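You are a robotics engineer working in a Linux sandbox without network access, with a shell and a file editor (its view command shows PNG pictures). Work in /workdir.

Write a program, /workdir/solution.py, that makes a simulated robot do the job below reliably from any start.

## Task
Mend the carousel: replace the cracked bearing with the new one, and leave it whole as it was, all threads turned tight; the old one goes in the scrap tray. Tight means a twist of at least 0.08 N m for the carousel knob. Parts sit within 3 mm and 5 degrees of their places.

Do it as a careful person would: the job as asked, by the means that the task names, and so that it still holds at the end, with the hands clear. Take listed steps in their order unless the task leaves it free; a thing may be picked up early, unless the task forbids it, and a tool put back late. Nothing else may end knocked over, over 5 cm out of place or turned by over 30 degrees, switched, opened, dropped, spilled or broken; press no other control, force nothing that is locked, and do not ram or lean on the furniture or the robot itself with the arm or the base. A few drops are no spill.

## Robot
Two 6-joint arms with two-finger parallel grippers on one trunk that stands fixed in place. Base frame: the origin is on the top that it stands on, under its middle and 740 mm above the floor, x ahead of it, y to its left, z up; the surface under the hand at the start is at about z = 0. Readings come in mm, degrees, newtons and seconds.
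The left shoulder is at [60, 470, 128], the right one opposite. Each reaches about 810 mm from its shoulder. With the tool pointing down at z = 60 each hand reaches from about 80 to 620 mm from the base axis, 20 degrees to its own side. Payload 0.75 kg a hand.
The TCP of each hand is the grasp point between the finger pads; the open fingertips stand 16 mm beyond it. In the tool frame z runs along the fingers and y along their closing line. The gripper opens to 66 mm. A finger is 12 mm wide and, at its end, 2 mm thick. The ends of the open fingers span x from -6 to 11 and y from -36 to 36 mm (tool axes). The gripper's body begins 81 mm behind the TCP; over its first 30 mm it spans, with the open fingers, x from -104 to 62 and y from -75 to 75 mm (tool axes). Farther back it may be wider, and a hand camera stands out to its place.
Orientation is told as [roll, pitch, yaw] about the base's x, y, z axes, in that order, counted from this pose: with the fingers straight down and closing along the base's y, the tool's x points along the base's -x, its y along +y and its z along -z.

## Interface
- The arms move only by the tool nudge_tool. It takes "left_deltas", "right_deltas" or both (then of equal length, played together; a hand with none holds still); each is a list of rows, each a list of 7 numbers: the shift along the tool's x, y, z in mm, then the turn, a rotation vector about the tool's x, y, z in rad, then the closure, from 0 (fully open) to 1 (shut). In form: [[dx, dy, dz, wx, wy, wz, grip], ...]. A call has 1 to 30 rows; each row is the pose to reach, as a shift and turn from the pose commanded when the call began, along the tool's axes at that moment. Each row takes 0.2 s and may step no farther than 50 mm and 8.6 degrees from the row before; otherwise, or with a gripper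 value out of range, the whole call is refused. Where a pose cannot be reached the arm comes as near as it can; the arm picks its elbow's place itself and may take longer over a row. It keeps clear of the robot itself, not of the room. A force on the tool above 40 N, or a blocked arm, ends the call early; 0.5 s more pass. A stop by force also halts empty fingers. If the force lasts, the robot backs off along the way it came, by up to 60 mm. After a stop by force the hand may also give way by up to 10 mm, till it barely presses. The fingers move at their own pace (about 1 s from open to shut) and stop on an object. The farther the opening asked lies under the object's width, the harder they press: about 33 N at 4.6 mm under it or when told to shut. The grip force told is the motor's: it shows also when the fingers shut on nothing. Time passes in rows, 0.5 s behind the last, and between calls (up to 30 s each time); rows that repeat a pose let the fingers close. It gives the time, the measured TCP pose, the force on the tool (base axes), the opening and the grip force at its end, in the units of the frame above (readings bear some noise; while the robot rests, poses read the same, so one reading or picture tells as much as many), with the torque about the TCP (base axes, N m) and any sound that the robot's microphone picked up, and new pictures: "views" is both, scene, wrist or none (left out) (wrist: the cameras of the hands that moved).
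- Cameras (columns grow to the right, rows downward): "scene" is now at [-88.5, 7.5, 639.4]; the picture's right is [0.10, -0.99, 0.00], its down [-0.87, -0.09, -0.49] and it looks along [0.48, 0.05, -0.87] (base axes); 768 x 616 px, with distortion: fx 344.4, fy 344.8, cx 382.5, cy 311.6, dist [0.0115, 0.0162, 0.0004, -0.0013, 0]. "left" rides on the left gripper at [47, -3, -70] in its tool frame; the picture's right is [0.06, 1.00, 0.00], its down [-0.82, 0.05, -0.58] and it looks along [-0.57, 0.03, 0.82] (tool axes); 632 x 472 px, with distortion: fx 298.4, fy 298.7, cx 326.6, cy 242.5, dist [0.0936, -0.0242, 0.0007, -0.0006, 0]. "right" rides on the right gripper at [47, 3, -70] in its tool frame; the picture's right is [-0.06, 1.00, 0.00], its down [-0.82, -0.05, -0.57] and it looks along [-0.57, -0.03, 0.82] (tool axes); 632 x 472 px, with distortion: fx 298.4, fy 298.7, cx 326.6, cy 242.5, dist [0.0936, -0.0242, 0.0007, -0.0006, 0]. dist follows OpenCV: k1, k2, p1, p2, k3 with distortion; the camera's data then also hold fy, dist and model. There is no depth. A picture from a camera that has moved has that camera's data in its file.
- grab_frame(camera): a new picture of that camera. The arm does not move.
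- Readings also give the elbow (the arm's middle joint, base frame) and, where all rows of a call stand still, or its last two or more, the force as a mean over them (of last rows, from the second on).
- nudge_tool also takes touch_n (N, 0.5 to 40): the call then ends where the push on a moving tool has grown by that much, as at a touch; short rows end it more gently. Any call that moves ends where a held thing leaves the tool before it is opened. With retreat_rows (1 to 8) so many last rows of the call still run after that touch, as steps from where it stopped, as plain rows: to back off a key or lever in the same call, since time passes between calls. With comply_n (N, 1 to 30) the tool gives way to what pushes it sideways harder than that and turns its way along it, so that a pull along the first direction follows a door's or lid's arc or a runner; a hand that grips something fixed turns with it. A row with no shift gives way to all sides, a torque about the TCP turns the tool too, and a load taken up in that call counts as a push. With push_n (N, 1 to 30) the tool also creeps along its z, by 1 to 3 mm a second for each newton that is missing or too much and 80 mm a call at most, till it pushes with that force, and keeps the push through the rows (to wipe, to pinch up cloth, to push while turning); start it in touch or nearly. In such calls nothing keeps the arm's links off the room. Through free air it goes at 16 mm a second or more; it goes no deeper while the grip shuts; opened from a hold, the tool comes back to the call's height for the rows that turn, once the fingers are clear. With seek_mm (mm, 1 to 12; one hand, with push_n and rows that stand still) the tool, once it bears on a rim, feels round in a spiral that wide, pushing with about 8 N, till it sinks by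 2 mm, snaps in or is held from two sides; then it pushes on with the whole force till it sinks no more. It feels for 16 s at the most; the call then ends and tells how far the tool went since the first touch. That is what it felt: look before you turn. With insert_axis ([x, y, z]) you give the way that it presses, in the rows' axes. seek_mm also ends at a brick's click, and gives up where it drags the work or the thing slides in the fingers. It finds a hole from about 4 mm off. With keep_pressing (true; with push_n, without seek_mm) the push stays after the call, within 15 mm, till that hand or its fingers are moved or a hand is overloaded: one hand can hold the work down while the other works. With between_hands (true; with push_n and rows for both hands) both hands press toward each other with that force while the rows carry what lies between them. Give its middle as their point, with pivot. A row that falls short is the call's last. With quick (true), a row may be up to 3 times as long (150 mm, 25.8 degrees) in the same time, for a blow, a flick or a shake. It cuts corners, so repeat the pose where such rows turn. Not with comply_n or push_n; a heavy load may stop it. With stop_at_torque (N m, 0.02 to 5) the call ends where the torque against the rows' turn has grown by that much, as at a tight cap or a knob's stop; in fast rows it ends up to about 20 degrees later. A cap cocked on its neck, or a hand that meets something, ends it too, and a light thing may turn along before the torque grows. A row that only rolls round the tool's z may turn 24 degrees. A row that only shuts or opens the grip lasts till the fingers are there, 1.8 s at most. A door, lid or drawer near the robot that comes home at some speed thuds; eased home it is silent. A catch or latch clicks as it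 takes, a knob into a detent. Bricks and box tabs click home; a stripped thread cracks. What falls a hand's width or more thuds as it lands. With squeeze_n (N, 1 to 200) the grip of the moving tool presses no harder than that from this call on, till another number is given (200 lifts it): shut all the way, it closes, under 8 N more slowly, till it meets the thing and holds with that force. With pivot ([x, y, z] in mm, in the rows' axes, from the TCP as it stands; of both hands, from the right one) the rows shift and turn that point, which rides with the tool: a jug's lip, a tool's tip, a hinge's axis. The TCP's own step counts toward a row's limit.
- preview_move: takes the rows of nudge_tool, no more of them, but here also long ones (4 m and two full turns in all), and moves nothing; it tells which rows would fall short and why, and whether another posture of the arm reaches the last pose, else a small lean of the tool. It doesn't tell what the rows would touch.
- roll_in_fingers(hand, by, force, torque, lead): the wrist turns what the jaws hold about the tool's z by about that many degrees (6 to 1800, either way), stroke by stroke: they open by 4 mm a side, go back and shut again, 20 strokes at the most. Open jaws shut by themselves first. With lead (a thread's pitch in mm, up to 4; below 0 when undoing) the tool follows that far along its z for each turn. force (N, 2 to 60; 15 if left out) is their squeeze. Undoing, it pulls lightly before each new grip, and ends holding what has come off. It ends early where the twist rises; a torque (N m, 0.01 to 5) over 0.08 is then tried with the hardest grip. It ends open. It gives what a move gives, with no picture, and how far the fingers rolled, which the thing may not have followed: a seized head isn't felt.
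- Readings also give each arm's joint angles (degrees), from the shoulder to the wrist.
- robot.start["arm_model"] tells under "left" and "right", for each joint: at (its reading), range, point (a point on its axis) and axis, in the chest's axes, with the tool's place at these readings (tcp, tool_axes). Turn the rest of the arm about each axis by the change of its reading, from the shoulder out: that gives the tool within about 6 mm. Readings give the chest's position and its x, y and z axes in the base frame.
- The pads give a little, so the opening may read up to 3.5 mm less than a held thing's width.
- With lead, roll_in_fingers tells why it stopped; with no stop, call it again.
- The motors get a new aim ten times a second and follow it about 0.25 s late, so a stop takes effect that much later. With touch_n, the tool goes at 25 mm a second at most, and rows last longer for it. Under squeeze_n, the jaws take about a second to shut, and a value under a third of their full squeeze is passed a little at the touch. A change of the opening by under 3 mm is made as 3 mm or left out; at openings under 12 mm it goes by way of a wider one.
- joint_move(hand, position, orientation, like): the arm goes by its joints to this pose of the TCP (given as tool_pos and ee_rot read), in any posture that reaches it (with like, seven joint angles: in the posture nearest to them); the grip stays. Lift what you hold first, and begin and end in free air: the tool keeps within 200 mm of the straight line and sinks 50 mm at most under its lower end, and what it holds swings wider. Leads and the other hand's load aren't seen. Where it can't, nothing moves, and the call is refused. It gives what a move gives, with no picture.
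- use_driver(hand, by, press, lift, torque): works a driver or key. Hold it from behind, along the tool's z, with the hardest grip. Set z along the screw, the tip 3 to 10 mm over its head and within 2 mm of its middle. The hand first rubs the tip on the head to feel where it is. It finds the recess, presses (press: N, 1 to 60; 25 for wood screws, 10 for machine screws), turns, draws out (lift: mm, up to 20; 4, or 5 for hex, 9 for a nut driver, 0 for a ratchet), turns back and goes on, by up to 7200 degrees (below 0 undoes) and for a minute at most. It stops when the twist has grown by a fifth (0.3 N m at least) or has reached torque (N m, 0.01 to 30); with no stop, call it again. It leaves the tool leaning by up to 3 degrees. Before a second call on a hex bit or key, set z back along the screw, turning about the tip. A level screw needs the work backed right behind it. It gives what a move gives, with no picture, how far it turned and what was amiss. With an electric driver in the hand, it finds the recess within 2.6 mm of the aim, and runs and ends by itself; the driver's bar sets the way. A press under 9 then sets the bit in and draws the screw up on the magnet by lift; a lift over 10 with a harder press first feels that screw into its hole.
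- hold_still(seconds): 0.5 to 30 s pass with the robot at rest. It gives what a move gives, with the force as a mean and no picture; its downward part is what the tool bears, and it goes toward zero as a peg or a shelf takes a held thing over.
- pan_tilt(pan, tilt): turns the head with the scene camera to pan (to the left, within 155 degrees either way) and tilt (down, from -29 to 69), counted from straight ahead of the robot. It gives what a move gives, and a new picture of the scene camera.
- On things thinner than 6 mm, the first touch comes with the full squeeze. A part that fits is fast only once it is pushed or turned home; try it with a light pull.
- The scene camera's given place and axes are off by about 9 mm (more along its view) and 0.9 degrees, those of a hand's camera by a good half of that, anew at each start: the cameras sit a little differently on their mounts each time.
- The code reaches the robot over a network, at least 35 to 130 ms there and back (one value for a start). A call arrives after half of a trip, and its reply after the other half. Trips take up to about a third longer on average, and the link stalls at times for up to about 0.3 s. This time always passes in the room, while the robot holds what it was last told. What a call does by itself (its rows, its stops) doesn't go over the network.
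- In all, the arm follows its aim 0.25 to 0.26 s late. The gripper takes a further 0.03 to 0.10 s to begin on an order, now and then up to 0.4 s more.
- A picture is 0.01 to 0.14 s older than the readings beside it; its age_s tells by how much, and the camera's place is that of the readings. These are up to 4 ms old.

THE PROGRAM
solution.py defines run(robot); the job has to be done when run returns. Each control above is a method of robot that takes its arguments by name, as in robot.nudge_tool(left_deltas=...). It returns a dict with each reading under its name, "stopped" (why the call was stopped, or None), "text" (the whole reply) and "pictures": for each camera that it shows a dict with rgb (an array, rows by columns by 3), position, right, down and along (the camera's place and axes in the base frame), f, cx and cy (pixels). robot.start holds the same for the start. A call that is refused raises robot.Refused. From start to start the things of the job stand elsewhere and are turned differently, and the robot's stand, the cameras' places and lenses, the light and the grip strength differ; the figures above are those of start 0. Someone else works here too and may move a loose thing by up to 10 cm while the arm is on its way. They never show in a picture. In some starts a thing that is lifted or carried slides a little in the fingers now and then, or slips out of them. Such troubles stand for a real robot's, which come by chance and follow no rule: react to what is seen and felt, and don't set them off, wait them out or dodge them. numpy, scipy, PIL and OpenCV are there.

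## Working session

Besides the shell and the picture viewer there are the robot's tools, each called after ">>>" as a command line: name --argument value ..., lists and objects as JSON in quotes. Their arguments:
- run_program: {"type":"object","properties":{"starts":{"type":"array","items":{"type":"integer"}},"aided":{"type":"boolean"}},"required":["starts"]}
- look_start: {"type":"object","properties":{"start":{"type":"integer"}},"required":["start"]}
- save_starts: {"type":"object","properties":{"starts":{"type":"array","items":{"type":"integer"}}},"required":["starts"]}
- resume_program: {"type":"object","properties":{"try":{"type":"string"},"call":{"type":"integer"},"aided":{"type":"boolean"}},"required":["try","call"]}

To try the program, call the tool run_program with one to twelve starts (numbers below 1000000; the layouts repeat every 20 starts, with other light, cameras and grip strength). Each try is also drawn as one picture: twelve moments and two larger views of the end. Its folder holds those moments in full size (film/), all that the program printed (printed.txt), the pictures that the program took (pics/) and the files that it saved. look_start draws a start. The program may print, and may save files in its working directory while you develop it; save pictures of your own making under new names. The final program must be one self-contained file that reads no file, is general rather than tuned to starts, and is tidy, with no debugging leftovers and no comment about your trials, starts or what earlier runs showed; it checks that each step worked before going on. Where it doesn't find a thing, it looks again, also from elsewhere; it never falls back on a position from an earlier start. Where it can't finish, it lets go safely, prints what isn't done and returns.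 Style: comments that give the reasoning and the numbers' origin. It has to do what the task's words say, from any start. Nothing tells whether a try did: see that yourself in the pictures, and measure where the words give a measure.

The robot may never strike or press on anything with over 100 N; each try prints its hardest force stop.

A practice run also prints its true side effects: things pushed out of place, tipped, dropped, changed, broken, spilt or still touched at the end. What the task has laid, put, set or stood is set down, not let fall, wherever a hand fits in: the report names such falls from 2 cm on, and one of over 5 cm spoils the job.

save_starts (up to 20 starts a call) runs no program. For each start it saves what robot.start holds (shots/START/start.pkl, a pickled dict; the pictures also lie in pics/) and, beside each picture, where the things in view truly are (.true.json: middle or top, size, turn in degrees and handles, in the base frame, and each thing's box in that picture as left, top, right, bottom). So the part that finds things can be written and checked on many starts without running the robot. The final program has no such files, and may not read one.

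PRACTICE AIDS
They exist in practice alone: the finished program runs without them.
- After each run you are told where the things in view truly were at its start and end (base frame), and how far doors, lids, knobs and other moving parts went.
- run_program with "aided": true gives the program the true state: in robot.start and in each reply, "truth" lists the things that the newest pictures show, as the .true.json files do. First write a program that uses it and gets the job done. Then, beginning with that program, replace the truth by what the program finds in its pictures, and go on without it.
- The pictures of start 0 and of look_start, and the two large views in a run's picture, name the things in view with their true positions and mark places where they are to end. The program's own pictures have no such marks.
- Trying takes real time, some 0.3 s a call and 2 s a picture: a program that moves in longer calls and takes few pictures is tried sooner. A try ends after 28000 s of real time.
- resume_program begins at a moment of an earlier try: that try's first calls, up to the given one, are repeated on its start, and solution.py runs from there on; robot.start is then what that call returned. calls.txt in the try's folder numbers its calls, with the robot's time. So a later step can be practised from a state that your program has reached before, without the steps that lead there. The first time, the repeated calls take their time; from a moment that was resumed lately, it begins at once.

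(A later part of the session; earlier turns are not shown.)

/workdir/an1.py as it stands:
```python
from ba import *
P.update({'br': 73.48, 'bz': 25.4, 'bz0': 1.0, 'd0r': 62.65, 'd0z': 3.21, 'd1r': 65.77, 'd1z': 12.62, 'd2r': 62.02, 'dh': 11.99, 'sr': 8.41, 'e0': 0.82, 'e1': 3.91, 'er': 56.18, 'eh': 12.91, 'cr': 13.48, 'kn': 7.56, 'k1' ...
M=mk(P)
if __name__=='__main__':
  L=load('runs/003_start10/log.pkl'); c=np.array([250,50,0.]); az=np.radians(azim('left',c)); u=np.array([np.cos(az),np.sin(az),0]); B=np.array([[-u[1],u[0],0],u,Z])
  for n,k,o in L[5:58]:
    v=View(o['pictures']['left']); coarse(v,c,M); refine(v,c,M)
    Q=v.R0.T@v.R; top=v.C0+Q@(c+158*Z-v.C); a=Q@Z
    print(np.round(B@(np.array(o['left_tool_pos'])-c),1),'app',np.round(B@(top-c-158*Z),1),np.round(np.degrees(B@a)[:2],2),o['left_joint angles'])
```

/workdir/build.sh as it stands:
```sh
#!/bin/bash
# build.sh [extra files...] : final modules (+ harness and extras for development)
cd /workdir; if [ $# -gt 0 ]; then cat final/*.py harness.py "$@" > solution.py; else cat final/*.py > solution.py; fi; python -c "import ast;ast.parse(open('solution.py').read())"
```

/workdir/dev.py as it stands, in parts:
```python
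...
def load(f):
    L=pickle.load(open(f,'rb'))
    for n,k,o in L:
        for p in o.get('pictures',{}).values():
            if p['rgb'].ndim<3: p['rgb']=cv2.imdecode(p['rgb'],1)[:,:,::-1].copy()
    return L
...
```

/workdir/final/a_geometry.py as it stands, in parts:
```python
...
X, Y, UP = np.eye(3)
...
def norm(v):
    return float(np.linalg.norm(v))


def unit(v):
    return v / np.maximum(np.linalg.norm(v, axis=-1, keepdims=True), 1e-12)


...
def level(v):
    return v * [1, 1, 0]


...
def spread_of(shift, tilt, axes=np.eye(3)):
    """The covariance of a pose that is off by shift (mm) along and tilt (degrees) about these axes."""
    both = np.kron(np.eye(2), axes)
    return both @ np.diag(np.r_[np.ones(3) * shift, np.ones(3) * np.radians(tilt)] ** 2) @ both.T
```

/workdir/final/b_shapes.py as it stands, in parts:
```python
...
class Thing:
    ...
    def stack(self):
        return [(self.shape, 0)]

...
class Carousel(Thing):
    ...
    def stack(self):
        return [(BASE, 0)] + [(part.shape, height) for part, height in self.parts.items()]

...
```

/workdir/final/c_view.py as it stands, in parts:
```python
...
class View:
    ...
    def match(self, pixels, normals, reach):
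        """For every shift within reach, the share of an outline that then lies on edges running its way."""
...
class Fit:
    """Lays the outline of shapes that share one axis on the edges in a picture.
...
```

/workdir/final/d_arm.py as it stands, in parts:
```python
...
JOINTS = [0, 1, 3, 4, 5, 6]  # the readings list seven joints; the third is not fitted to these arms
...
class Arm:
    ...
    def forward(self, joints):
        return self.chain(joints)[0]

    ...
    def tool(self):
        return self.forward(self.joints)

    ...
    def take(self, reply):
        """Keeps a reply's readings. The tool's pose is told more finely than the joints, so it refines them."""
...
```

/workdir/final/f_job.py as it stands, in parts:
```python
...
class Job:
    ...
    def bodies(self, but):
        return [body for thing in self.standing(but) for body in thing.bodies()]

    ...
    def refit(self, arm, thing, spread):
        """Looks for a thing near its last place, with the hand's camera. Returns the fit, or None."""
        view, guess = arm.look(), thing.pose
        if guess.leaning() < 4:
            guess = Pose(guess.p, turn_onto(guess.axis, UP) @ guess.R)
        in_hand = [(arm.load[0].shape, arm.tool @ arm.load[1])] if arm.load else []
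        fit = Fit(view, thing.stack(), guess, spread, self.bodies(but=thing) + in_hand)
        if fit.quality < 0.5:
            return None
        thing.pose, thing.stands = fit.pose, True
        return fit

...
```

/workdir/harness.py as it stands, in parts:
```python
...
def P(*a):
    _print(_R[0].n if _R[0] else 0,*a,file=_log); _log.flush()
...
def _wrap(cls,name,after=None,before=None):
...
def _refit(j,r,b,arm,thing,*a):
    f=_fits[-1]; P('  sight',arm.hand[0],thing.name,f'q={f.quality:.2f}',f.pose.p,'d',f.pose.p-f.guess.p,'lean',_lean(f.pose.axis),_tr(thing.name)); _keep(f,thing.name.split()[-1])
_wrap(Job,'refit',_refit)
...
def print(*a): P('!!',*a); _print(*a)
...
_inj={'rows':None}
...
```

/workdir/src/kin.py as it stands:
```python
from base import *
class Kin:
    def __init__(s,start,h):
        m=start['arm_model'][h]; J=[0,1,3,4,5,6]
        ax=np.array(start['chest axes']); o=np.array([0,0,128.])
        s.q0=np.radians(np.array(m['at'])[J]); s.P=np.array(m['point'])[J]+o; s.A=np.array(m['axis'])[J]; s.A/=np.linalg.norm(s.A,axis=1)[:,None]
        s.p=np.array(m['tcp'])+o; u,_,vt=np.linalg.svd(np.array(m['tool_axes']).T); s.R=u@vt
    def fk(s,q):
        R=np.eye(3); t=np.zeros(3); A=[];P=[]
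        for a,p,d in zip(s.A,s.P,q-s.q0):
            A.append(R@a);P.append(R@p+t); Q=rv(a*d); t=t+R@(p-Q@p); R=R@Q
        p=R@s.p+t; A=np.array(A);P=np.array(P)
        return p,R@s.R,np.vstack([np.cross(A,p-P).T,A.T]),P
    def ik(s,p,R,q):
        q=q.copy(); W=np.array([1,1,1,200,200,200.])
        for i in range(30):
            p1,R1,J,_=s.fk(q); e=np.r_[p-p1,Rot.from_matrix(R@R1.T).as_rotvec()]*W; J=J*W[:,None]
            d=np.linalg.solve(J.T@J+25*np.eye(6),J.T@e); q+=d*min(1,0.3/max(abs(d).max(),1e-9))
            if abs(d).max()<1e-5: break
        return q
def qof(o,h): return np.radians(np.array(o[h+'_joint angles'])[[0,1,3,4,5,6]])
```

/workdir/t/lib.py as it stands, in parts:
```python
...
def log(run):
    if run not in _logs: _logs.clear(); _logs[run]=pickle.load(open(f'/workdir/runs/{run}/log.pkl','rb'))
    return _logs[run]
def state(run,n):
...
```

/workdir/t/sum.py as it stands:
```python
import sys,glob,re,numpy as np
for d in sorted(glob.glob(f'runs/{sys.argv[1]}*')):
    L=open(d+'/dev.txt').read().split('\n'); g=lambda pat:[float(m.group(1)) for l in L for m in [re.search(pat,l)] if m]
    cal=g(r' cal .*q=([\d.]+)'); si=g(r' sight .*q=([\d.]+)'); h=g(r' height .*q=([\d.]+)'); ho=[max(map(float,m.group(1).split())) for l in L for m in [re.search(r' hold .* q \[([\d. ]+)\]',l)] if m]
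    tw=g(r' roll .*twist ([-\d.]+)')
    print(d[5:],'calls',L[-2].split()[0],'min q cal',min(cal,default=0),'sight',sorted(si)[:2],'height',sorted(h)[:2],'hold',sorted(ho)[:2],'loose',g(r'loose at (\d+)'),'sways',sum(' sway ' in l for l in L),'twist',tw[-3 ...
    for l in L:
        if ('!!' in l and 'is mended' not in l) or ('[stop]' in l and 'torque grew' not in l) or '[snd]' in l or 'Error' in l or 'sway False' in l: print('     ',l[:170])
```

View /workdir/v/a.png

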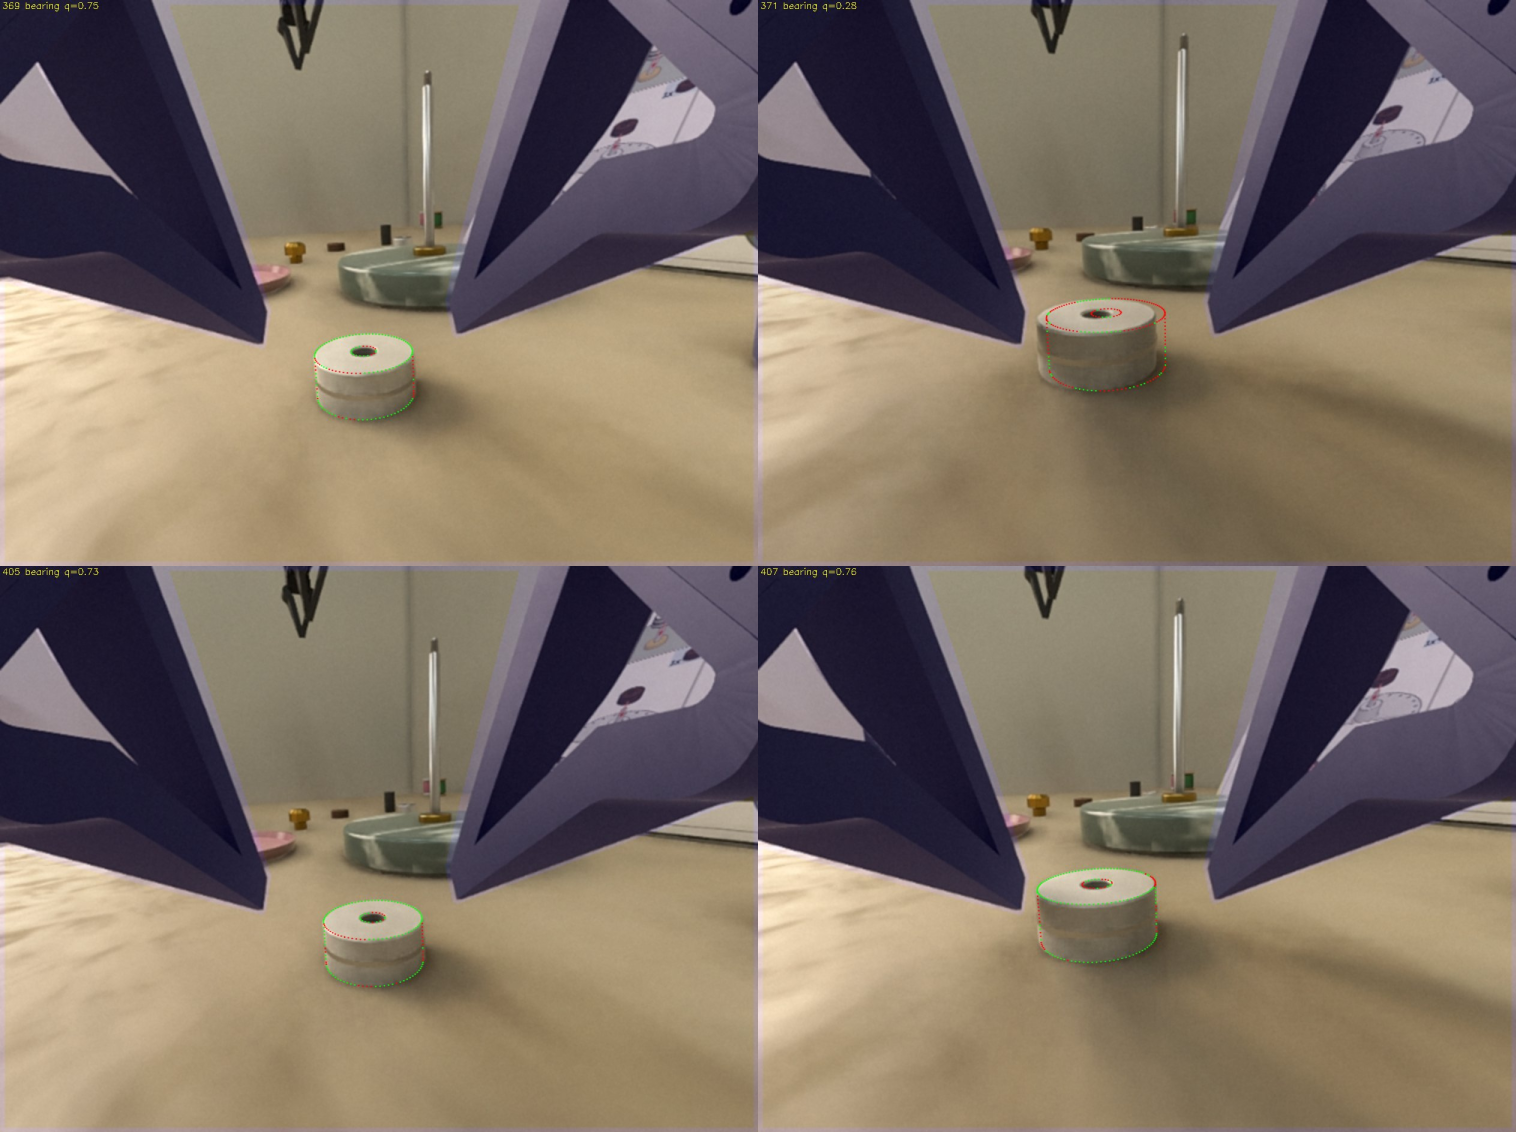

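```bash
cd /workdir; cat > t/j.py <<'E'
from lib import *
run=sys.argv[1]; L=log(run); j=state(run,int(sys.argv[3])); a=j.arms[sys.argv[2]=='r']
print(np.degrees(a.offsets))
for n in range(int(sys.argv[3]),int(sys.argv[4])+1):
    o=L[n][2]
    if a.hand+'_tool_pos' not in o: continue
    a.take(o); m=a.forward(np.radians(o[a.hand+'_joint angles'])[JOINTS])
    print(n,L[n][0],len(L[n][1].get(a.hand+'_deltas',[])),o[a.hand+'_joint angles'],np.degrees(a.read),'told',o[a.hand+'_tool_pos'],'fk-told',m.p-o[a.hand+'_tool_pos'],'tool',a.tool.p,o[a.hand+'_ft_force'])
E
./py t/j.py 028_start39 r 365 372;  ./py t/j.py 028_start39 r 402 411
```

```text
[-1.32 -0.12 -0.2   4.98 -2.2  -0.21]
365 nudge_tool 12 [73.6, -0.9, 0.0, 93.7, -4.8, 78.4, 0.2] [73.62 -0.9  93.75 -4.79 78.39  0.17] told [184.2, -105.2, 217.4] fk-told [0.22 0.09 0.24] tool [178.87 -95.34 220.01] [1.6, 3.5, 1.1]
366 nudge_tool 1 [73.6, -0.9, 0.0, 93.8, -4.8, 78.4, 0.2] [73.63 -0.93 93.78 -4.79 78.39  0.19] told [184.1, -105.3, 217.4] fk-told [ 0.22 -0.17 -0.33] tool [178.76 -95.44 220.01] [1.1, 3.8, 0.7]
367 nudge_tool 10 [73.8, -11.6, 0.0, 116.7, -5.0, 32.5, -0.2] [ 73.78 -11.63 116.75  -4.91  32.48  -0.26] told [186.7, -67.0, 208.6] fk-told [0.1  0.16 0.13] tool [188.92 -61.49 215.87] [0.8, 3.2, 0.7]
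368 nudge_tool 9 [73.2, 6.7, 0.0, 133.2, -8.0, -1.9, 3.4] [ 73.2    6.63 133.17  -7.55  -1.9    2.91] told [180.9, -66.3, 41.9] fk-told [-0.14 -0.29 -0.71] tool [192.62 -62.57  49.22] [-0.3, 0.9, 1.6]
369 nudge_tool 1 [73.2, 6.7, 0.0, 133.2, -8.0, -2.0, 3.4] [ 73.23   6.67 133.2   -7.53  -1.96   2.99] told [180.6, -66.3, 41.6] fk-told [ 0.19 -0.03 -0.18] tool [192.33 -62.56  48.92] [0.3, 0.9, 2.0]
370 nudge_tool 3 [73.3, 12.6, 0.0, 130.2, -2.9, -5.2, -2.6] [ 73.31  12.57 130.19  -2.24  -5.22  -3.18] told [185.6, -48.4, 21.8] fk-told [-0.19 -0.13 -0.34] tool [199.33 -45.31  29.12] [-1.4, -2.1, 1.2]
371 nudge_tool 1 [73.3, 12.6, 0.0, 130.1, -3.1, -5.2, -2.4] [ 73.3   12.59 130.15  -2.69  -5.22  -2.89] told [185.6, -48.2, 21.8] fk-told [-0.05  0.33  0.21] tool [199.28 -45.08  29.13] [-2.0, -2.1, 1.8]
372 joint_move 0 [73.3, 12.6, 0.0, 130.1, -3.3, -5.3, -2.3] [ 73.3   12.59 130.17  -2.73  -5.33  -2.85] told [185.6, -48.0, 22.0] fk-told [-0.06  0.4   0.24] tool [199.31 -44.9   29.34] [-0.8, -2.6, 1.1]
[-1.32 -0.12 -0.2   4.98 -2.2  -0.21]
402 nudge_tool 1 [73.5, -1.1, 0.0, 93.8, -5.1, 78.8, 0.2] [73.53 -1.03 93.75 -5.09 78.81  0.21] told [185.3, -107.3, 218.1] fk-told [ 0.17 -0.3   0.19] tool [179.91 -97.44 220.58] [1.4, 3.8, 0.0]
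403 nudge_tool 11 [73.7, -11.7, 0.0, 116.7, -5.1, 32.3, -0.2] [ 73.7  -11.61 116.7   -5.04  32.3   -0.27] told [187.7, -66.6, 209.3] fk-told [ 0.04 -0.14  0.66] tool [189.97 -61.14 216.57] [2.5, 4.1, 1.4]
404 nudge_tool 9 [73.8, 6.7, 0.0, 133.1, -4.1, -2.2, -0.5] [ 73.88   6.72 133.17  -3.21  -2.2   -1.35] told [176.7, -64.4, 41.9] fk-told [0.6  0.36 0.6 ] tool [189.02 -60.79  49.22] [0.3, 0.3, 2.4]
405 nudge_tool 1 [73.9, 6.7, 0.0, 133.2, -3.9, -2.2, -0.7] [ 73.86   6.73 133.22  -3.67  -2.24  -0.83] told [176.7, -64.6, 41.7] fk-told [-0.26  0.13  0.23] tool [188.95 -60.96  49.02] [0.2, 0.8, 1.5]
406 nudge_tool 3 [73.2, 12.4, 0.0, 129.8, -4.0, -4.4, -0.9] [ 73.19  12.46 129.85  -4.03  -4.52  -0.92] told [186.3, -47.9, 22.9] fk-told [-0.01  0.14  0.42] tool [199.64 -44.64  30.23] [-0.5, -2.8, 1.0]
407 nudge_tool 1 [73.2, 12.5, 0.0, 129.8, -4.0, -4.4, -0.9] [ 73.18  12.47 129.8   -4.1   -4.48  -0.85] told [186.4, -47.7, 23.0] fk-told [-0.17 -0.24 -0.45] tool [199.73 -44.43  30.33] [-0.7, -2.7, 1.4]
408 nudge_tool 2 [73.8, 15.8, 0.0, 127.8, -7.7, -6.3, 2.7] [ 73.76  15.75 127.89  -7.64  -6.36   2.6 ] told [183.5, -35.1, 12.3] fk-told [-0.17  0.41 -0.08] tool [197.17 -31.67  19.76] [-1.3, -2.4, 0.5]
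409 nudge_tool 1 [74.0, 15.8, 0.0, 127.8, -2.3, -6.4, -2.1] [ 74.07  15.8  127.81  -1.88  -6.39  -2.52] told [183.5, -34.4, 12.5] fk-told [ 0.39 -0.04  0.06] tool [197.85 -31.34  19.85] [-0.1, -3.1, 1.8]
410 nudge_tool 4 [74.0, 12.5, 0.0, 127.1, -3.7, -2.2, -0.8] [ 73.97  12.42 127.15  -3.95  -2.16  -0.52] told [184.4, -34.9, 32.9] fk-told [-0.14  0.33 -0.25] tool [197.25 -31.44  40.32] [0.2, 0.8, -2.2]
411 nudge_tool 1 [74.0, 12.5, 0.0, 127.1, -3.7, -2.2, -0.8] [ 73.97  12.42 127.16  -3.92  -2.28  -0.55] told [184.4, -34.7, 33.1] fk-told [-0.14  0.13 -0.45] tool [197.29 -31.26  40.53] [0.0, -0.8, -2.9]
```

```bash
cd /workdir; cat > t/lat.py <<'E'
from lib import *
import re
rows=[]
for d in sorted(glob.glob('runs/02[68]_*')+glob.glob('runs/024_start3[1478]')):
    run=d[5:]; L=log(run); prev=None
    for l in open(d+'/dev.txt'):
        m=re.match(r'(\d+) +sight (\w) (.*) q=([\d.]+) \[(.*?)\] d \[(.*?)\]',l)
        if not m or float(m[4])<0.5: continue
        n=int(m[1]); h={'l':'left','r':'right'}[m[2]]; o=L[n][2]
        if h+'_joint angles' not in o: continue
        q=np.array(o[h+'_joint angles'])[JOINTS]; p=np.array(m[5].split(),float); dd=np.array(m[6].split(),float)
        sh=np.array([60,470 if h=='left' else -470,0]); out=unit(level(p-sh)); lat=np.cross(UP,out)
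        if prev and n-prev[0]<=2 and prev[1]==m[3]: rows.append((run[-2:],n,h[0],m[3],prev[2],q,dd@lat,dd@out))
        prev=(n,m[3],q)
rows.sort(key=lambda r:-abs(r[6]))
for r in rows[:22]: print(*r[:4],r[4].round(),r[5].round(),round(r[6],1),round(r[7],1))
a=np.array([(abs(r[5][4]),r[6],r[7]) for r in rows])
for lo,hi in ((0,5),(5,10),(10,15),(15,25),(25,50),(50,100)):
    k=(a[:,0]>=lo)&(a[:,0]<hi); print(lo,hi,k.sum(),np.sqrt((a[k,1:]**2).mean(0)) if k.any() else '')
E
./py t/lat.py
```

```text
39 407 r new bearing [ 74.   7. 133.  -4.  -2.  -1.] [ 73.  12. 130.  -4.  -4.  -1.] 5.4 1.0
34 272 r carousel [ 67.  18. 106.  -5.   8.   3.] [ 67.  24. 103.  -5.   6.   4.] -2.4 -0.2
37 362 r cracked bearing [ 91. -36. 171.   8.   2.  -6.] [ 91. -21. 169.   2. -12.  -0.] -1.6 -0.0
38 341 r new bearing [ 80.  10. 127. -72.  35. 112.] [ 80.  17. 122. -72.  39. 118.] -1.5 1.4
43 627 l carousel [57. -6. 99.  2. 74. -3.] [57. 15. 71.  2. 92. -4.] 1.3 1.0
22 646 l carousel [ 58. -18. 112.   2.  77.   2.] [58.  2. 89.  2. 90.  2.] 1.3 1.0
39 319 r new bearing [ 70.  26. 100. -66.  42.  97.] [ 69.  31.  97. -68.  42.  99.] -1.2 1.2
45 515 l carousel [ 65. -10. 104.  -2.  72.   1.] [ 64.  -6. 104.  -1.  53.   2.] -1.2 -0.2
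28 369 r new bearing [ 85. -31. 170.  -1.  -3.   1.] [ 85. -18. 168.  -1. -16.   2.] 1.2 1.8
46 366 r new bearing [ 37. -23. 165.   2.  -4.  -4.] [ 38. -12. 163.   1. -14.  -3.] 1.1 0.6
46 482 r carousel [67.  9. 82.  1. 82. -3.] [67. 13. 81.  0. 64. -3.] 1.1 -0.0
41 388 l carousel [56. -4. 98. -1. 77. -4.] [56.  1. 98. -0. 59. -4.] -1.0 0.4
37 402 r new bearing [ 74.  -1. 143.  -1.  -6.   3.] [ 74.   6. 140.   2. -11.  -0.] 1.0 -0.5
31 393 l carousel [65. -1. 94.  0. 78. -4.] [65.  3. 94.  0. 59. -3.] 0.9 -0.3
41 445 l carousel [56. -4. 98. -0. 77. -4.] [56. -0. 98. -0. 59. -4.] -0.9 0.1
46 40 r carousel [67.  9. 82.  0. 82. -2.] [ 67.  36.  40.   1. 108.  -2.] 0.9 1.6
37 711 l carousel [ 69. -14. 107.   2.  74.  -1.] [69.  6. 84.  2. 89. -2.] -0.9 0.3
46 423 r carousel [67.  9. 82.  1. 82. -2.] [67. 13. 80.  0. 64. -2.] 0.9 0.4
28 495 l carousel [66. -2. 95. -1. 77. -1.] [66.  3. 94. -1. 58. -1.] 0.8 -0.1
45 462 l carousel [ 65. -10. 104.  -1.  72.   1.] [ 65.  -6. 104.  -1.  53.   2.] -0.8 0.1
31 450 l carousel [65. -1. 94.  0. 78. -4.] [65.  3. 93.  1. 59. -3.] 0.8 -0.7
44 557 l walnut collar [  6. -23. 151.  29.  44. -84.] [ 11. -17. 154.  35.  34. -84.] -0.8 1.2
0 5 4 [2.7  0.75]
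5 10 7 [0.94 0.17]
10 15 9 [0.75 0.6 ]
15 25 69 [0.26 0.36]
25 50 72 [0.35 0.39]
50 100 117 [0.45 0.4 ]
```

```bash
cd /workdir; python - <<'E'
p='final/f_job.py'; s=open(p).read()
s=s.replace('''        in_hand = [(arm.load[0].shape, arm.tool @ arm.load[1])] if arm.load else []
        fit = Fit(view, thing.stack(), guess, spread, self.bodies(but=thing) + in_hand)
        if fit.quality < 0.5:
''','''        others = self.bodies(but=thing) + ([(arm.load[0].shape, arm.tool @ arm.load[1])] if arm.load else [])
        fit = Fit(view, thing.stack(), guess, spread, others)
        if fit.quality < 0.6:  # it may be farther off than was thought
            fit = max(fit, Fit(view, thing.stack(), guess, spread + spread_of([8, 8, 0], 0), others), key=lambda fit: fit.quality)
        if fit.quality < 0.5:
''')
open(p,'w').write(s)
p='harness.py'; s=open(p).read()
s=s.replace("    f=_fits[-1]; P('  sight'","    f=r or _fits[-1]; P('  sight'")
open(p,'w').write(s)
E
cat > exp/e18.py <<'E'


_plan={}
def _tv(j,arm,end):
    if arm.load and _inj['rows'] is None and arm.closure>0.99:
        part=arm.load[0]; back=norm(level(arm.forward(end).p-j.carousel.pose.p))<60; k=(part.name,back)
        if k in _plan: _inj['rows']=_plan.pop(k); P('  plan',k,_inj['rows'])
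_wrap(Job,'travel',None,_tv)
_wrap(Job,'let_go',None,lambda *a:_inj.update(rows=None))
_wrap(Job,'slide_down',None,lambda *a:_inj.update(rows=None))
_run0=run
def run(robot):
    s=robot.start; rng=np.random.default_rng(int(abs(s['left_tool_pos'][0]*10+s['right_tool_pos'][1]*1000)))
    ks=[(n,b) for n in ('carousel knob','spacer sleeve','walnut collar','earring disc','ring dish') for b in (False,True)]+[('new bearing',True),('cracked bearing',False)]
    w=np.array([3,3,2,2,1,1,1,1,1,1,2,2.])
    for i in rng.choice(len(ks),4,replace=False,p=w/w.sum()): _plan[ks[i]]=int(rng.integers(1,24))
    _run0(robot)
E
./build.sh exp/e18.py
```

```text
(no output)
```

>>> run_program --starts '[47,48,49,50,51,52,53,54]' --aided true

```text
start 47: the program ran to its end; ended at 529 s after 275 calls; force stops 0; side effects: none; picture: runs/029_start47/film.png
truly, at the start (base frame, mm): new bearing middle [220.0, -125.0, 8.0], turned -8.0 degrees; ring dish middle [300.0, 150.0, 63.0], turned -90.0 degrees; earring disc middle [300.0, 150.0, 124.0], turned -90.0 degrees; walnut collar middle [300.0, 150.0, 142.0], turned -90.0 degrees; carousel knob middle [300.0, 150.0, 162.0], turned -90.0 degrees; scrap top [330.0, -55.0, 4.0], turned -68.0 degrees; scrap tray middle [330.0, -55.0, 15.0], turned -68.0 degrees; marble carousel base middle [300.0, 150.0, 79.0], turned -90.0 degrees; leaflet middle [606.0, 104.0, 133.0], turned -89.0 degrees
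truly, at the end (base frame, mm): new bearing middle [220.0, -125.0, 8.0], turned -8.0 degrees; ring dish middle [300.0, 150.0, 63.0], turned -90.0 degrees; earring disc middle [300.0, 150.0, 124.0], turned -90.0 degrees; walnut collar middle [300.0, 150.0, 142.0], turned -90.0 degrees; carousel knob middle [644.0, 400.0, 13.0], turned 103.0 degrees; scrap top [330.0, -55.0, 4.0], turned -68.0 degrees; marble carousel base middle [300.0, 150.0, 79.0], turned -90.0 degrees; ball of yarn middle [640.0, -410.0, 39.0], turned -78.0 degrees
Trouble: the held thing left the tool (injected).
Trouble: the carousel knob is nowhere to be seen.
Trouble: the carousel knob is nowhere to be seen.
Trouble: the carousel knob is nowhere to be seen.
Trouble: the carousel knob is nowhere to be seen.
Trouble: the carousel knob is nowhere to be seen.
Not done: the cracked bearing is not in the scrap tray; the new bearing is not on the carousel; the carousel knob is not on the carousel; the knob is not turned tight on the mended carousel.

start 48: the program ran to its end; ended at 1767 s after 1045 calls; force stops 0; side effects: ec dish was dropped, not set down; ec knob was dropped, not set down; picture: runs/029_start48/film.png
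truly, at the start (base frame, mm): new bearing middle [88.0, -200.0, 8.0], turned -148.0 degrees; ring dish middle [250.0, 50.0, 63.0], turned -90.0 degrees; earring disc middle [250.0, 50.0, 124.0], turned -90.0 degrees; walnut collar middle [250.0, 50.0, 142.0], turned -90.0 degrees; carousel knob middle [250.0, 50.0, 162.0], turned -90.0 degrees; scrap top [314.0, -152.0, 4.0], turned 98.0 degrees; marble carousel base middle [250.0, 50.0, 79.0], turned -90.0 degrees; scrap tray middle [314.0, -152.0, 15.0], turned 98.0 degrees; leaflet middle [518.0, 57.0, 133.0], turned -80.0 degrees
truly, at the end (base frame, mm): ring dish middle [248.0, 50.0, 63.0], turned -90.0 degrees; earring disc middle [247.0, 50.0, 124.0], turned -90.0 degrees; walnut collar middle [248.0, 50.0, 142.0], turned -91.0 degrees; carousel knob middle [248.0, 51.0, 162.0], turned 150.0 degrees; cracked bearing middle [322.0, -148.0, 12.0], turned 60.0 degrees; scrap top [316.0, -150.0, 4.0], turned 98.0 degrees; ball of yarn middle [590.0, -510.0, 39.0], turned -78.0 degrees; thread spool middle [590.0, 590.0, 22.0], turned -90.0 degrees; scrap tray middle [316.0, -150.0, 15.0], turned 98.0 degrees
Trouble: the held thing left the tool (injected).
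Trouble: the held thing left the tool (injected).
Trouble: the held thing left the tool (injected).
Trouble: the carousel knob is not where it was set down.
Trouble: the held thing left the tool (injected).
The carousel is mended, and the cracked bearing is in the scrap tray.

start 49: the program ran to its end; ended at 2218 s after 1317 calls; force stops 0; side effects: none; picture: runs/029_start49/film.png
truly, at the start (base frame, mm): new bearing middle [276.0, -57.0, 8.0], turned -76.0 degrees; ring dish middle [300.0, 100.0, 63.0], turned -90.0 degrees; earring disc middle [300.0, 100.0, 124.0], turned -90.0 degrees; walnut collar middle [300.0, 100.0, 142.0], turned -90.0 degrees; carousel knob middle [300.0, 100.0, 162.0], turned -90.0 degrees; scrap top [129.0, -38.0, 4.0], turned 77.0 degrees; leaflet middle [495.0, 191.0, 133.0], turned -88.0 degrees; marble carousel base middle [300.0, 100.0, 79.0], turned -90.0 degrees; scrap tray middle [129.0, -38.0, 15.0], turned 77.0 degrees
truly, at the end (base frame, mm): ring dish middle [298.0, 102.0, 63.0], turned -80.0 degrees; earring disc middle [298.0, 102.0, 124.0], turned -93.0 degrees; walnut collar middle [298.0, 102.0, 142.0], turned 76.0 degrees; carousel knob middle [298.0, 102.0, 162.0], turned 14.0 degrees; cracked bearing middle [122.0, -35.0, 12.0], turned -24.0 degrees; scrap top [129.0, -37.0, 4.0], turned 77.0 degrees; leaflet middle [496.0, 191.0, 133.0], turned -88.0 degrees; ball of yarn middle [640.0, -460.0, 39.0], turned -78.0 degrees
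Trouble: the held thing left the tool (injected).
Trouble: the held thing left the tool (injected).
Trouble: the held thing left the tool (injected).
Trouble: the fingers did not shut on the ring dish.
Trouble: the ring dish is not where it was.
Trouble: the left arm fell short of a pose.
Trouble: the held thing left the tool (injected).
Trouble: the carousel knob is not where it was set down.
Trouble: the carousel knob cannot be stood up.
The carousel is mended, and the cracked bearing is in the scrap tray.

start 50: the program ran to its end; ended at 1459 s after 860 calls; force stops 0; side effects: none; picture: runs/029_start50/film.png
truly, at the start (base frame, mm): new bearing middle [167.0, -172.0, 8.0], turned 136.0 degrees; ring dish middle [250.0, 50.0, 63.0], turned -90.0 degrees; earring disc middle [250.0, 50.0, 124.0], turned -90.0 degrees; walnut collar middle [250.0, 50.0, 142.0], turned -90.0 degrees; carousel knob middle [250.0, 50.0, 162.0], turned -90.0 degrees; scrap top [262.0, -114.0, 4.0], turned -99.0 degrees; marble carousel base middle [250.0, 50.0, 79.0], turned -90.0 degrees; leaflet middle [471.0, 105.0, 133.0], turned -96.0 degrees; scrap tray middle [262.0, -114.0, 15.0], turned -99.0 degrees
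truly, at the end (base frame, mm): ring dish middle [245.0, 51.0, 63.0], turned -93.0 degrees; earring disc middle [244.0, 51.0, 124.0], turned -86.0 degrees; walnut collar middle [245.0, 52.0, 142.0], turned -57.0 degrees; carousel knob middle [244.0, 52.0, 162.0], turned -115.0 degrees; cracked bearing middle [260.0, -110.0, 12.0], turned -163.0 degrees; scrap top [264.0, -112.0, 4.0], turned -99.0 degrees; ball of yarn middle [590.0, -510.0, 39.0], turned -78.0 degrees; thread spool middle [590.0, 590.0, 22.0], turned -90.0 degrees; thread spool middle [590.0, 650.0, 22.0], turned -90.0 degrees
Trouble: the held thing left the tool (injected).
Trouble: the held thing left the tool (injected).
Trouble: the held thing left the tool (injected).
Trouble: the held thing left the tool (injected).
The carousel is mended, and the cracked bearing is in the scrap tray.

start 51: the program ran to its end; ended at 1457 s after 887 calls; force stops 0; side effects: none; picture: runs/029_start51/film.png
truly, at the start (base frame, mm): new bearing middle [183.0, -63.0, 8.0], turned 27.0 degrees; ring dish middle [250.0, 50.0, 63.0], turned -90.0 degrees; earring disc middle [250.0, 50.0, 124.0], turned -90.0 degrees; walnut collar middle [250.0, 50.0, 142.0], turned -90.0 degrees; carousel knob middle [250.0, 50.0, 162.0], turned -90.0 degrees; scrap top [188.0, -215.0, 4.0], turned -72.0 degrees; marble carousel base middle [250.0, 50.0, 79.0], turned -90.0 degrees; leaflet middle [457.0, 154.0, 133.0], turned -94.0 degrees; scrap tray middle [188.0, -215.0, 15.0], turned -72.0 degrees
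truly, at the end (base frame, mm): ring dish middle [249.0, 50.0, 63.0], turned -90.0 degrees; earring disc middle [250.0, 50.0, 124.0], turned -88.0 degrees; walnut collar middle [249.0, 51.0, 142.0], turned -87.0 degrees; carousel knob middle [249.0, 51.0, 162.0], turned 131.0 degrees; cracked bearing middle [195.0, -207.0, 12.0], turned -120.0 degrees; scrap top [190.0, -212.0, 4.0], turned -72.0 degrees; ball of yarn middle [590.0, -510.0, 39.0], turned -78.0 degrees; scrap tray middle [190.0, -212.0, 15.0], turned -72.0 degrees; leaflet middle [457.0, 154.0, 133.0], turned -94.0 degrees; thread spool middle [590.0, 590.0, 22.0], turned -90.0 degrees
Trouble: the held thing left the tool (injected).
Trouble: the held thing left the tool (injected).
Trouble: the held thing left the tool (injected).
Trouble: the carousel knob is not where it was.
Trouble: the held thing left the tool (injected).
The carousel is mended, and the cracked bearing is in the scrap tray.

start 52: the program ran to its end; ended at 1212 s after 763 calls; force stops 0; side effects: none; picture: runs/029_start52/film.png
truly, at the start (base frame, mm): new bearing middle [201.0, -47.0, 8.0], turned 62.0 degrees; ring dish middle [250.0, 150.0, 63.0], turned -90.0 degrees; earring disc middle [250.0, 150.0, 124.0], turned -90.0 degrees; walnut collar middle [250.0, 150.0, 142.0], turned -90.0 degrees; carousel knob middle [250.0, 150.0, 162.0], turned -90.0 degrees; scrap top [364.0, -131.0, 4.0], turned -57.0 degrees; marble carousel base middle [250.0, 150.0, 79.0], turned -90.0 degrees; leaflet middle [556.0, 134.0, 133.0], turned -89.0 degrees; ball of yarn middle [590.0, -410.0, 39.0], turned -78.0 degrees
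truly, at the end (base frame, mm): ring dish middle [250.0, 151.0, 63.0], turned -90.0 degrees; earring disc middle [251.0, 151.0, 124.0], turned -87.0 degrees; walnut collar middle [251.0, 151.0, 142.0], turned -72.0 degrees; carousel knob middle [355.0, 255.0, 13.0], turned -5.0 degrees; cracked bearing middle [367.0, -129.0, 12.0], turned -115.0 degrees; scrap top [365.0, -130.0, 4.0], turned -57.0 degrees; ball of yarn middle [590.0, -410.0, 39.0], turned -78.0 degrees; marble carousel base middle [251.0, 152.0, 79.0], turned -89.0 degrees
Trouble: the held thing left the tool (injected).
Trouble: the held thing left the tool (injected).
Trouble: the held thing left the tool (injected).
Trouble: the left arm fell short of a pose.
Trouble: the left arm fell short of a pose.
Trouble: the left arm fell short of a pose.
Trouble: the left arm fell short of a pose.
Trouble: the left arm fell short of a pose.
Not done: the carousel knob is not on the carousel; the knob is not turned tight on the mended carousel.

start 53: the program ran to its end; ended at 758 s after 440 calls; force stops 0; side effects: none; picture: runs/029_start53/film.png
truly, at the start (base frame, mm): new bearing middle [329.0, -137.0, 8.0], turned -89.0 degrees; ring dish middle [300.0, 150.0, 63.0], turned -90.0 degrees; earring disc middle [300.0, 150.0, 124.0], turned -90.0 degrees; walnut collar middle [300.0, 150.0, 142.0], turned -90.0 degrees; carousel knob middle [300.0, 150.0, 162.0], turned -90.0 degrees; scrap top [290.0, -26.0, 4.0], turned -53.0 degrees; scrap tray middle [290.0, -26.0, 15.0], turned -53.0 degrees; marble carousel base middle [300.0, 150.0, 79.0], turned -90.0 degrees; leaflet middle [592.0, 188.0, 133.0], turned -84.0 degrees
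truly, at the end (base frame, mm): new bearing middle [368.0, -107.0, 18.0], turned -64.0 degrees; ring dish middle [300.0, 338.0, 15.0], turned -71.0 degrees; spacer sleeve middle [203.0, 657.0, 8.0], turned 25.0 degrees; earring disc middle [117.0, 157.0, 12.0], turned -117.0 degrees; walnut collar middle [5.0, 232.0, 6.0], turned -142.0 degrees; carousel knob middle [385.0, 454.0, 13.0], turned 44.0 degrees; cracked bearing middle [293.0, -19.0, 12.0], turned -101.0 degrees; scrap top [291.0, -24.0, 4.0], turned -53.0 degrees; marble carousel base middle [300.0, 150.0, 79.0], turned -90.0 degrees; ball of yarn middle [640.0, -410.0, 39.0], turned -78.0 degrees
Trouble: the held thing left the tool (injected).
Trouble: the held thing left the tool (injected).
Trouble: the held thing left the tool (injected).
Trouble: the right arm fell short of a pose.
Trouble: the right arm fell short of a pose.
Trouble: the right arm fell short of a pose.
Trouble: the right arm fell short of a pose.
Trouble: the right arm fell short of a pose.
Not done: the new bearing is not on the carousel; the ring dish is not on the carousel; the spacer sleeve is not on the carousel; the earring disc is not on the carousel; the walnut collar is not on the carousel; the carousel knob is not on the carousel; the knob is not turned tight on the mended carousel.

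start 54: the program ran to its end; ended at 1431 s after 880 calls; force stops 0; side effects: none; picture: runs/029_start54/film.png
truly, at the start (base frame, mm): new bearing middle [157.0, -71.0, 8.0], turned 58.0 degrees; ring dish middle [300.0, 50.0, 63.0], turned -90.0 degrees; earring disc middle [300.0, 50.0, 124.0], turned -90.0 degrees; walnut collar middle [300.0, 50.0, 142.0], turned -90.0 degrees; carousel knob middle [300.0, 50.0, 162.0], turned -90.0 degrees; scrap top [268.0, -105.0, 4.0], turned -6.0 degrees; scrap tray middle [268.0, -105.0, 15.0], turned -6.0 degrees; marble carousel base middle [300.0, 50.0, 79.0], turned -90.0 degrees; leaflet middle [538.0, -13.0, 133.0], turned -89.0 degrees
truly, at the end (base frame, mm): ring dish middle [300.0, 53.0, 63.0], turned -91.0 degrees; earring disc middle [299.0, 52.0, 124.0], turned -92.0 degrees; walnut collar middle [299.0, 52.0, 142.0], turned -104.0 degrees; carousel knob middle [299.0, 53.0, 162.0], turned -54.0 degrees; cracked bearing middle [274.0, -95.0, 12.0], turned -103.0 degrees; scrap top [269.0, -103.0, 4.0], turned -6.0 degrees; ball of yarn middle [640.0, -510.0, 39.0], turned -78.0 degrees
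Trouble: the held thing left the tool (injected).
Trouble: the held thing left the tool (injected).
Trouble: the held thing left the tool (injected).
Trouble: the held thing left the tool (injected).
The carousel is mended, and the cracked bearing is in the scrap tray.
```

```bash
cd /workdir; python t/sum.py 029 | grep -v "left the tool"
```

```text
029_start47 calls 275 min q cal 0.73 sight [0.66, 0.68] height [0.13, 0.15] hold [0.81] loose [] sways 0 twist [-0.07, 0.02, -0.04]
      137 !! injected slip carousel knob near [317.74 175.94 191.6 ]
      166 !! Trouble: the carousel knob is nowhere to be seen.
      192 !! Trouble: the carousel knob is nowhere to be seen.
      218 !! Trouble: the carousel knob is nowhere to be seen.
      244 !! Trouble: the carousel knob is nowhere to be seen.
      270 !! Trouble: the carousel knob is nowhere to be seen.
      275 !! Not done: the cracked bearing is not in the scrap tray; the new bearing is not on the carousel; the carousel knob is not on the carousel; the knob is not turned ti
029_start48 calls 1045 min q cal 0.77 sight [0.38, 0.62] height [0.15, 0.24] hold [0.57, 0.63] loose [18.0] sways 2 twist [0.25, 0.22, 0.24]
      144    [snd] heard: thud
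      144 !! injected slip carousel knob near [213.14  59.59 194.44]
      265    [snd] heard: thud
      265 !! injected slip ring dish near [281.01 238.07  37.61]
      330    [snd] heard: thud
      330 !! injected slip cracked bearing near [272.1  -50.67 193.67]
      445   sway False 2
      750 !! Trouble: the carousel knob is not where it was set down.
      855    [snd] heard: thud
      855 !! injected slip carousel knob near [290.72 220.67 194.84]
029_start49 calls 1317 min q cal 0.79 sight [0.06, 0.38] height [0.06, 0.19] hold [0.29, 0.66] loose [18.0] sways 2 twist [0.19, 0.22, 0.21]
      178    [snd] heard: thud
      178 !! injected slip walnut collar near [303.36 104.15 195.06]
      281 !! injected slip ring dish near [130.36 188.61  10.49]
      409   sway False 2
      470    [snd] heard: thud
      470 !! injected slip ring dish near [296.37 100.42 184.93]
      520 !! Trouble: the fingers did not shut on the ring dish.
      570 !! Trouble: the ring dish is not where it was.
      755 !! Trouble: the left arm fell short of a pose.
      847    [snd] heard: thud, thud
      847 !! injected slip carousel knob near [324.52 346.34 194.33]
      1000 !! Trouble: the carousel knob is not where it was set down.
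      1152 !! Trouble: the carousel knob cannot be stood up.
029_start50 calls 860 min q cal 0.8 sight [0.53, 0.66] height [0.2, 0.27] hold [0.71, 0.71] loose [22.0] sways 0 twist [0.46, 0.43, 0.53]
      151    [snd] heard: thud
      151 !! injected slip carousel knob near [ 98.03 117.57 196.49]
      188    [snd] heard: thud
      188 !! injected slip walnut collar near [309.21 162.87 192.48]
      490 !! injected slip spacer sleeve near [293.99 374.48 158.21]
      581 !! injected slip earring disc near [ 40.16 215.71 136.18]
029_start51 calls 887 min q cal 0.74 sight [0.19, 0.29] height [0.18, 0.19] hold [0.68, 0.68] loose [20.0] sways 0 twist [0.2, 0.19, 0.22]
      230    [snd] heard: thud
      230 !! injected slip spacer sleeve near [ -0.8  145.6  184.35]
      355    [snd] heard: thud
      355 !! injected slip new bearing near [230.35  -9.02 196.13]
      558    [snd] heard: thud
      558 !! injected slip earring disc near [270.35 248.01 189.18]
      684 !! Trouble: the carousel knob is not where it was.
      724 !! injected slip carousel knob near [344.44 419.96 173.55]
029_start52 calls 763 min q cal 0.73 sight [0.63, 0.67] height [0.16, 0.18] hold [0.57, 0.64] loose [24.0] sways 1 twist [-0.07, 0.04, -0.06]
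      158    [snd] heard: thud
      158 !! injected slip carousel knob near [281.95 189.36 191.07]
      193    [snd] heard: thud
      193 !! injected slip walnut collar near [384.62 409.6  114.71]
      508    [snd] heard: thud, thud
      508 !! injected slip spacer sleeve near [302.66 468.7  183.5 ]
      714 !! Trouble: the left arm fell short of a pose.
      725 !! Trouble: the left arm fell short of a pose.
      736 !! Trouble: the left arm fell short of a pose.
      747 !! Trouble: the left arm fell short of a pose.
      758 !! Trouble: the left arm fell short of a pose.
      763 !! Not done: the carousel knob is not on the carousel; the knob is not turned tight on the mended carousel.
029_start53 calls 440 min q cal 0.77 sight [0.53, 0.68] height [0.17, 0.26] hold [0.74, 0.76] loose [16.0] sways 0 twist [-0.06, 0.05, -0.04]
      198 !! injected slip earring disc near [120.81 158.    36.6 ]
      239    [snd] heard: thud
      239 !! injected slip spacer sleeve near [300.36 492.37  35.29]
      366    [snd] heard: thud
      366 !! injected slip new bearing near [333.39   1.7  191.05]
      391 !! Trouble: the right arm fell short of a pose.
      402 !! Trouble: the right arm fell short of a pose.
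      413 !! Trouble: the right arm fell short of a pose.
      424 !! Trouble: the right arm fell short of a pose.
      435 !! Trouble: the right arm fell short of a pose.
      440 !! Not done: the new bearing is not on the carousel; the ring dish is not on the carousel; the spacer sleeve is not on the carousel; the earring disc is not on the ca
029_start54 calls 880 min q cal 0.73 sight [0.62, 0.65] height [0.22, 0.23] hold [0.69, 0.7] loose [20.0] sways 0 twist [0.23, 0.24, 0.21]
      182    [snd] heard: thud
      182 !! injected slip walnut collar near [378.52 348.58  86.35]
      376    [snd] heard: thud
      376 !! injected slip new bearing near [184.19 -33.47 192.86]
      532    [snd] heard: thud
      532 !! injected slip spacer sleeve near [303.44 377.64 183.97]
      696 !! injected slip walnut collar near [412.59 362.93 119.95]
```

```bash
cd /workdir; for s in 52 53; do echo == $s; n=$(grep -n "fell short" runs/029_start$s/dev.txt | head -1 | cut -d: -f1); sed -n "$((n-16)),$((n+12))p" runs/029_start$s/dev.txt | grep -v "      go" | cut -c1-200; done
```

```text
== 52
704   lower 135.9 rel [  0.56  -1.36 135.93] at [255.18 154.84 136.39] aim [254.66 156.17 130.44] F [-2.6  3.2 10. ]
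708   sight l carousel q=0.78 [255.25 155.62   0.56] d [-0.27  0.19  0.11] lean [-0.36  0.14] [([251.0, 152.0, 79.0], -89.0, 0, 708)]
708   height walnut collar True 135.5 q=0.73 [([251.0, 151.0, 142.0], -72.0, 0, 708)]
708 == put_on carousel knob t=1122
708   room l 12.0 [ 35.  11. 112.   0.  57.  -0.] tilt 0
708 == fetch carousel knob t=1122
708   room l 11.1 [ 41.  36.  85. -10.  93. -14.] tilt 35
708 == pick_up carousel knob t=1122
712   sight l carousel knob q=0.85 [359.21 258.86  25.19] d [ 0.1   0.07 -0.11] lean [ 0.38 -1.6 ] [([355.0, 255.0, 13.0], -5.0, 180, 712)]
714 !! Trouble: the left arm fell short of a pose.
714 == clear_hands t=1132
720 == put_on carousel knob t=1141
720   room l 12.0 [ 35.  11. 112.   0.  57.  -0.] tilt 0
720 == fetch carousel knob t=1141
720   room l 10.8 [ 41.  36.  85. -10.  93. -14.] tilt 35
720 == pick_up carousel knob t=1141
723   sight l carousel knob q=0.79 [359.27 258.84  25.18] d [ 0.05 -0.02 -0.01] lean [ 0.38 -1.59] [([355.0, 255.0, 13.0], -5.0, 180, 723)]
725 !! Trouble: the left arm fell short of a pose.
725 == clear_hands t=1150
731 == put_on carousel knob t=1159
731   room l 12.0 [ 35.  11. 112.   0.  57.  -0.] tilt 0
731 == fetch carousel knob t=1159
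== 53
368 !! Trouble: the held thing left the tool (injected).
368 == clear_hands t=626
373 == back_on_spindle new bearing t=635
375   sight r carousel q=0.71 [301.28 148.8   -0.2 ] d [ 0.81  1.52 -0.8 ] lean [0.13 0.17] [([300.0, 150.0, 79.0], -90.0, 0, 375)]
375   height new bearing False 27.8 q=0.31 [([368.0, -107.0, 18.0], -64.0, 90, 375)]
376   sight r carousel q=0.88 [300.95 147.64   0.64] d [-0.34 -1.16  0.84] lean [0.04 0.1 ] [([300.0, 150.0, 79.0], -90.0, 0, 376)]
379 == look_for new bearing t=651
380   places new bearing [[380.0, -110.0, 0.0], [80.0, 140.0, 4.0], [280.0, 85.0, 25.0]] [([368.0, -107.0, 18.0], -64.0, 90, 380)]
380   room r 12.0 [48. 28. 79.  0. 73. -0.] tilt 0
383   recog r new bearing q=0.85 s=0.85 col=0.9 [ 369.04 -107.8    17.56] at [ 380. -110.    0.] lean 90 [([368.0, -107.0, 18.0], -64.0, 90, 383)]
386 == put_on new bearing t=668
386   room r 12.0 [ 50.  13. 126.   0.  -4.  -0.] tilt 45
386 == fetch new bearing t=668
386   room r 12.0 [ 45.  62.  34.  12. 117.  21.] tilt 35
386 == pick_up new bearing t=668
389   sight r new bearing q=1.00 [ 362.45 -110.59   16.88] d [ 0.62  0.67 -0.62] lean [51.88 24.31] [([368.0, -107.0, 18.0], -64.0, 90, 389)]
391 !! Trouble: the right arm fell short of a pose.
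391 == clear_hands t=678
397 == put_on new bearing t=686
397   room r 12.0 [ 50.  14. 126.   0.  -4.  -0.] tilt 45
397 == fetch new bearing t=686
397   room r 12.0 [ 45.  62.  34.  12. 117.  22.] tilt 35
397 == pick_up new bearing t=686
400   sight r new bearing q=1.00 [ 362.25 -110.71   16.49] d [-0.2  -0.12 -0.39] lean [51.78 24.53] [([368.0, -107.0, 18.0], -64.0, 90, 400)]
402 !! Trouble: the right arm fell short of a pose.
402 == clear_hands t=696
408 == put_on new bearing t=704
408   room r 12.0 [ 50.  14. 126.   0.  -4.  -0.] tilt 45
408 == fetch new bearing t=704
```

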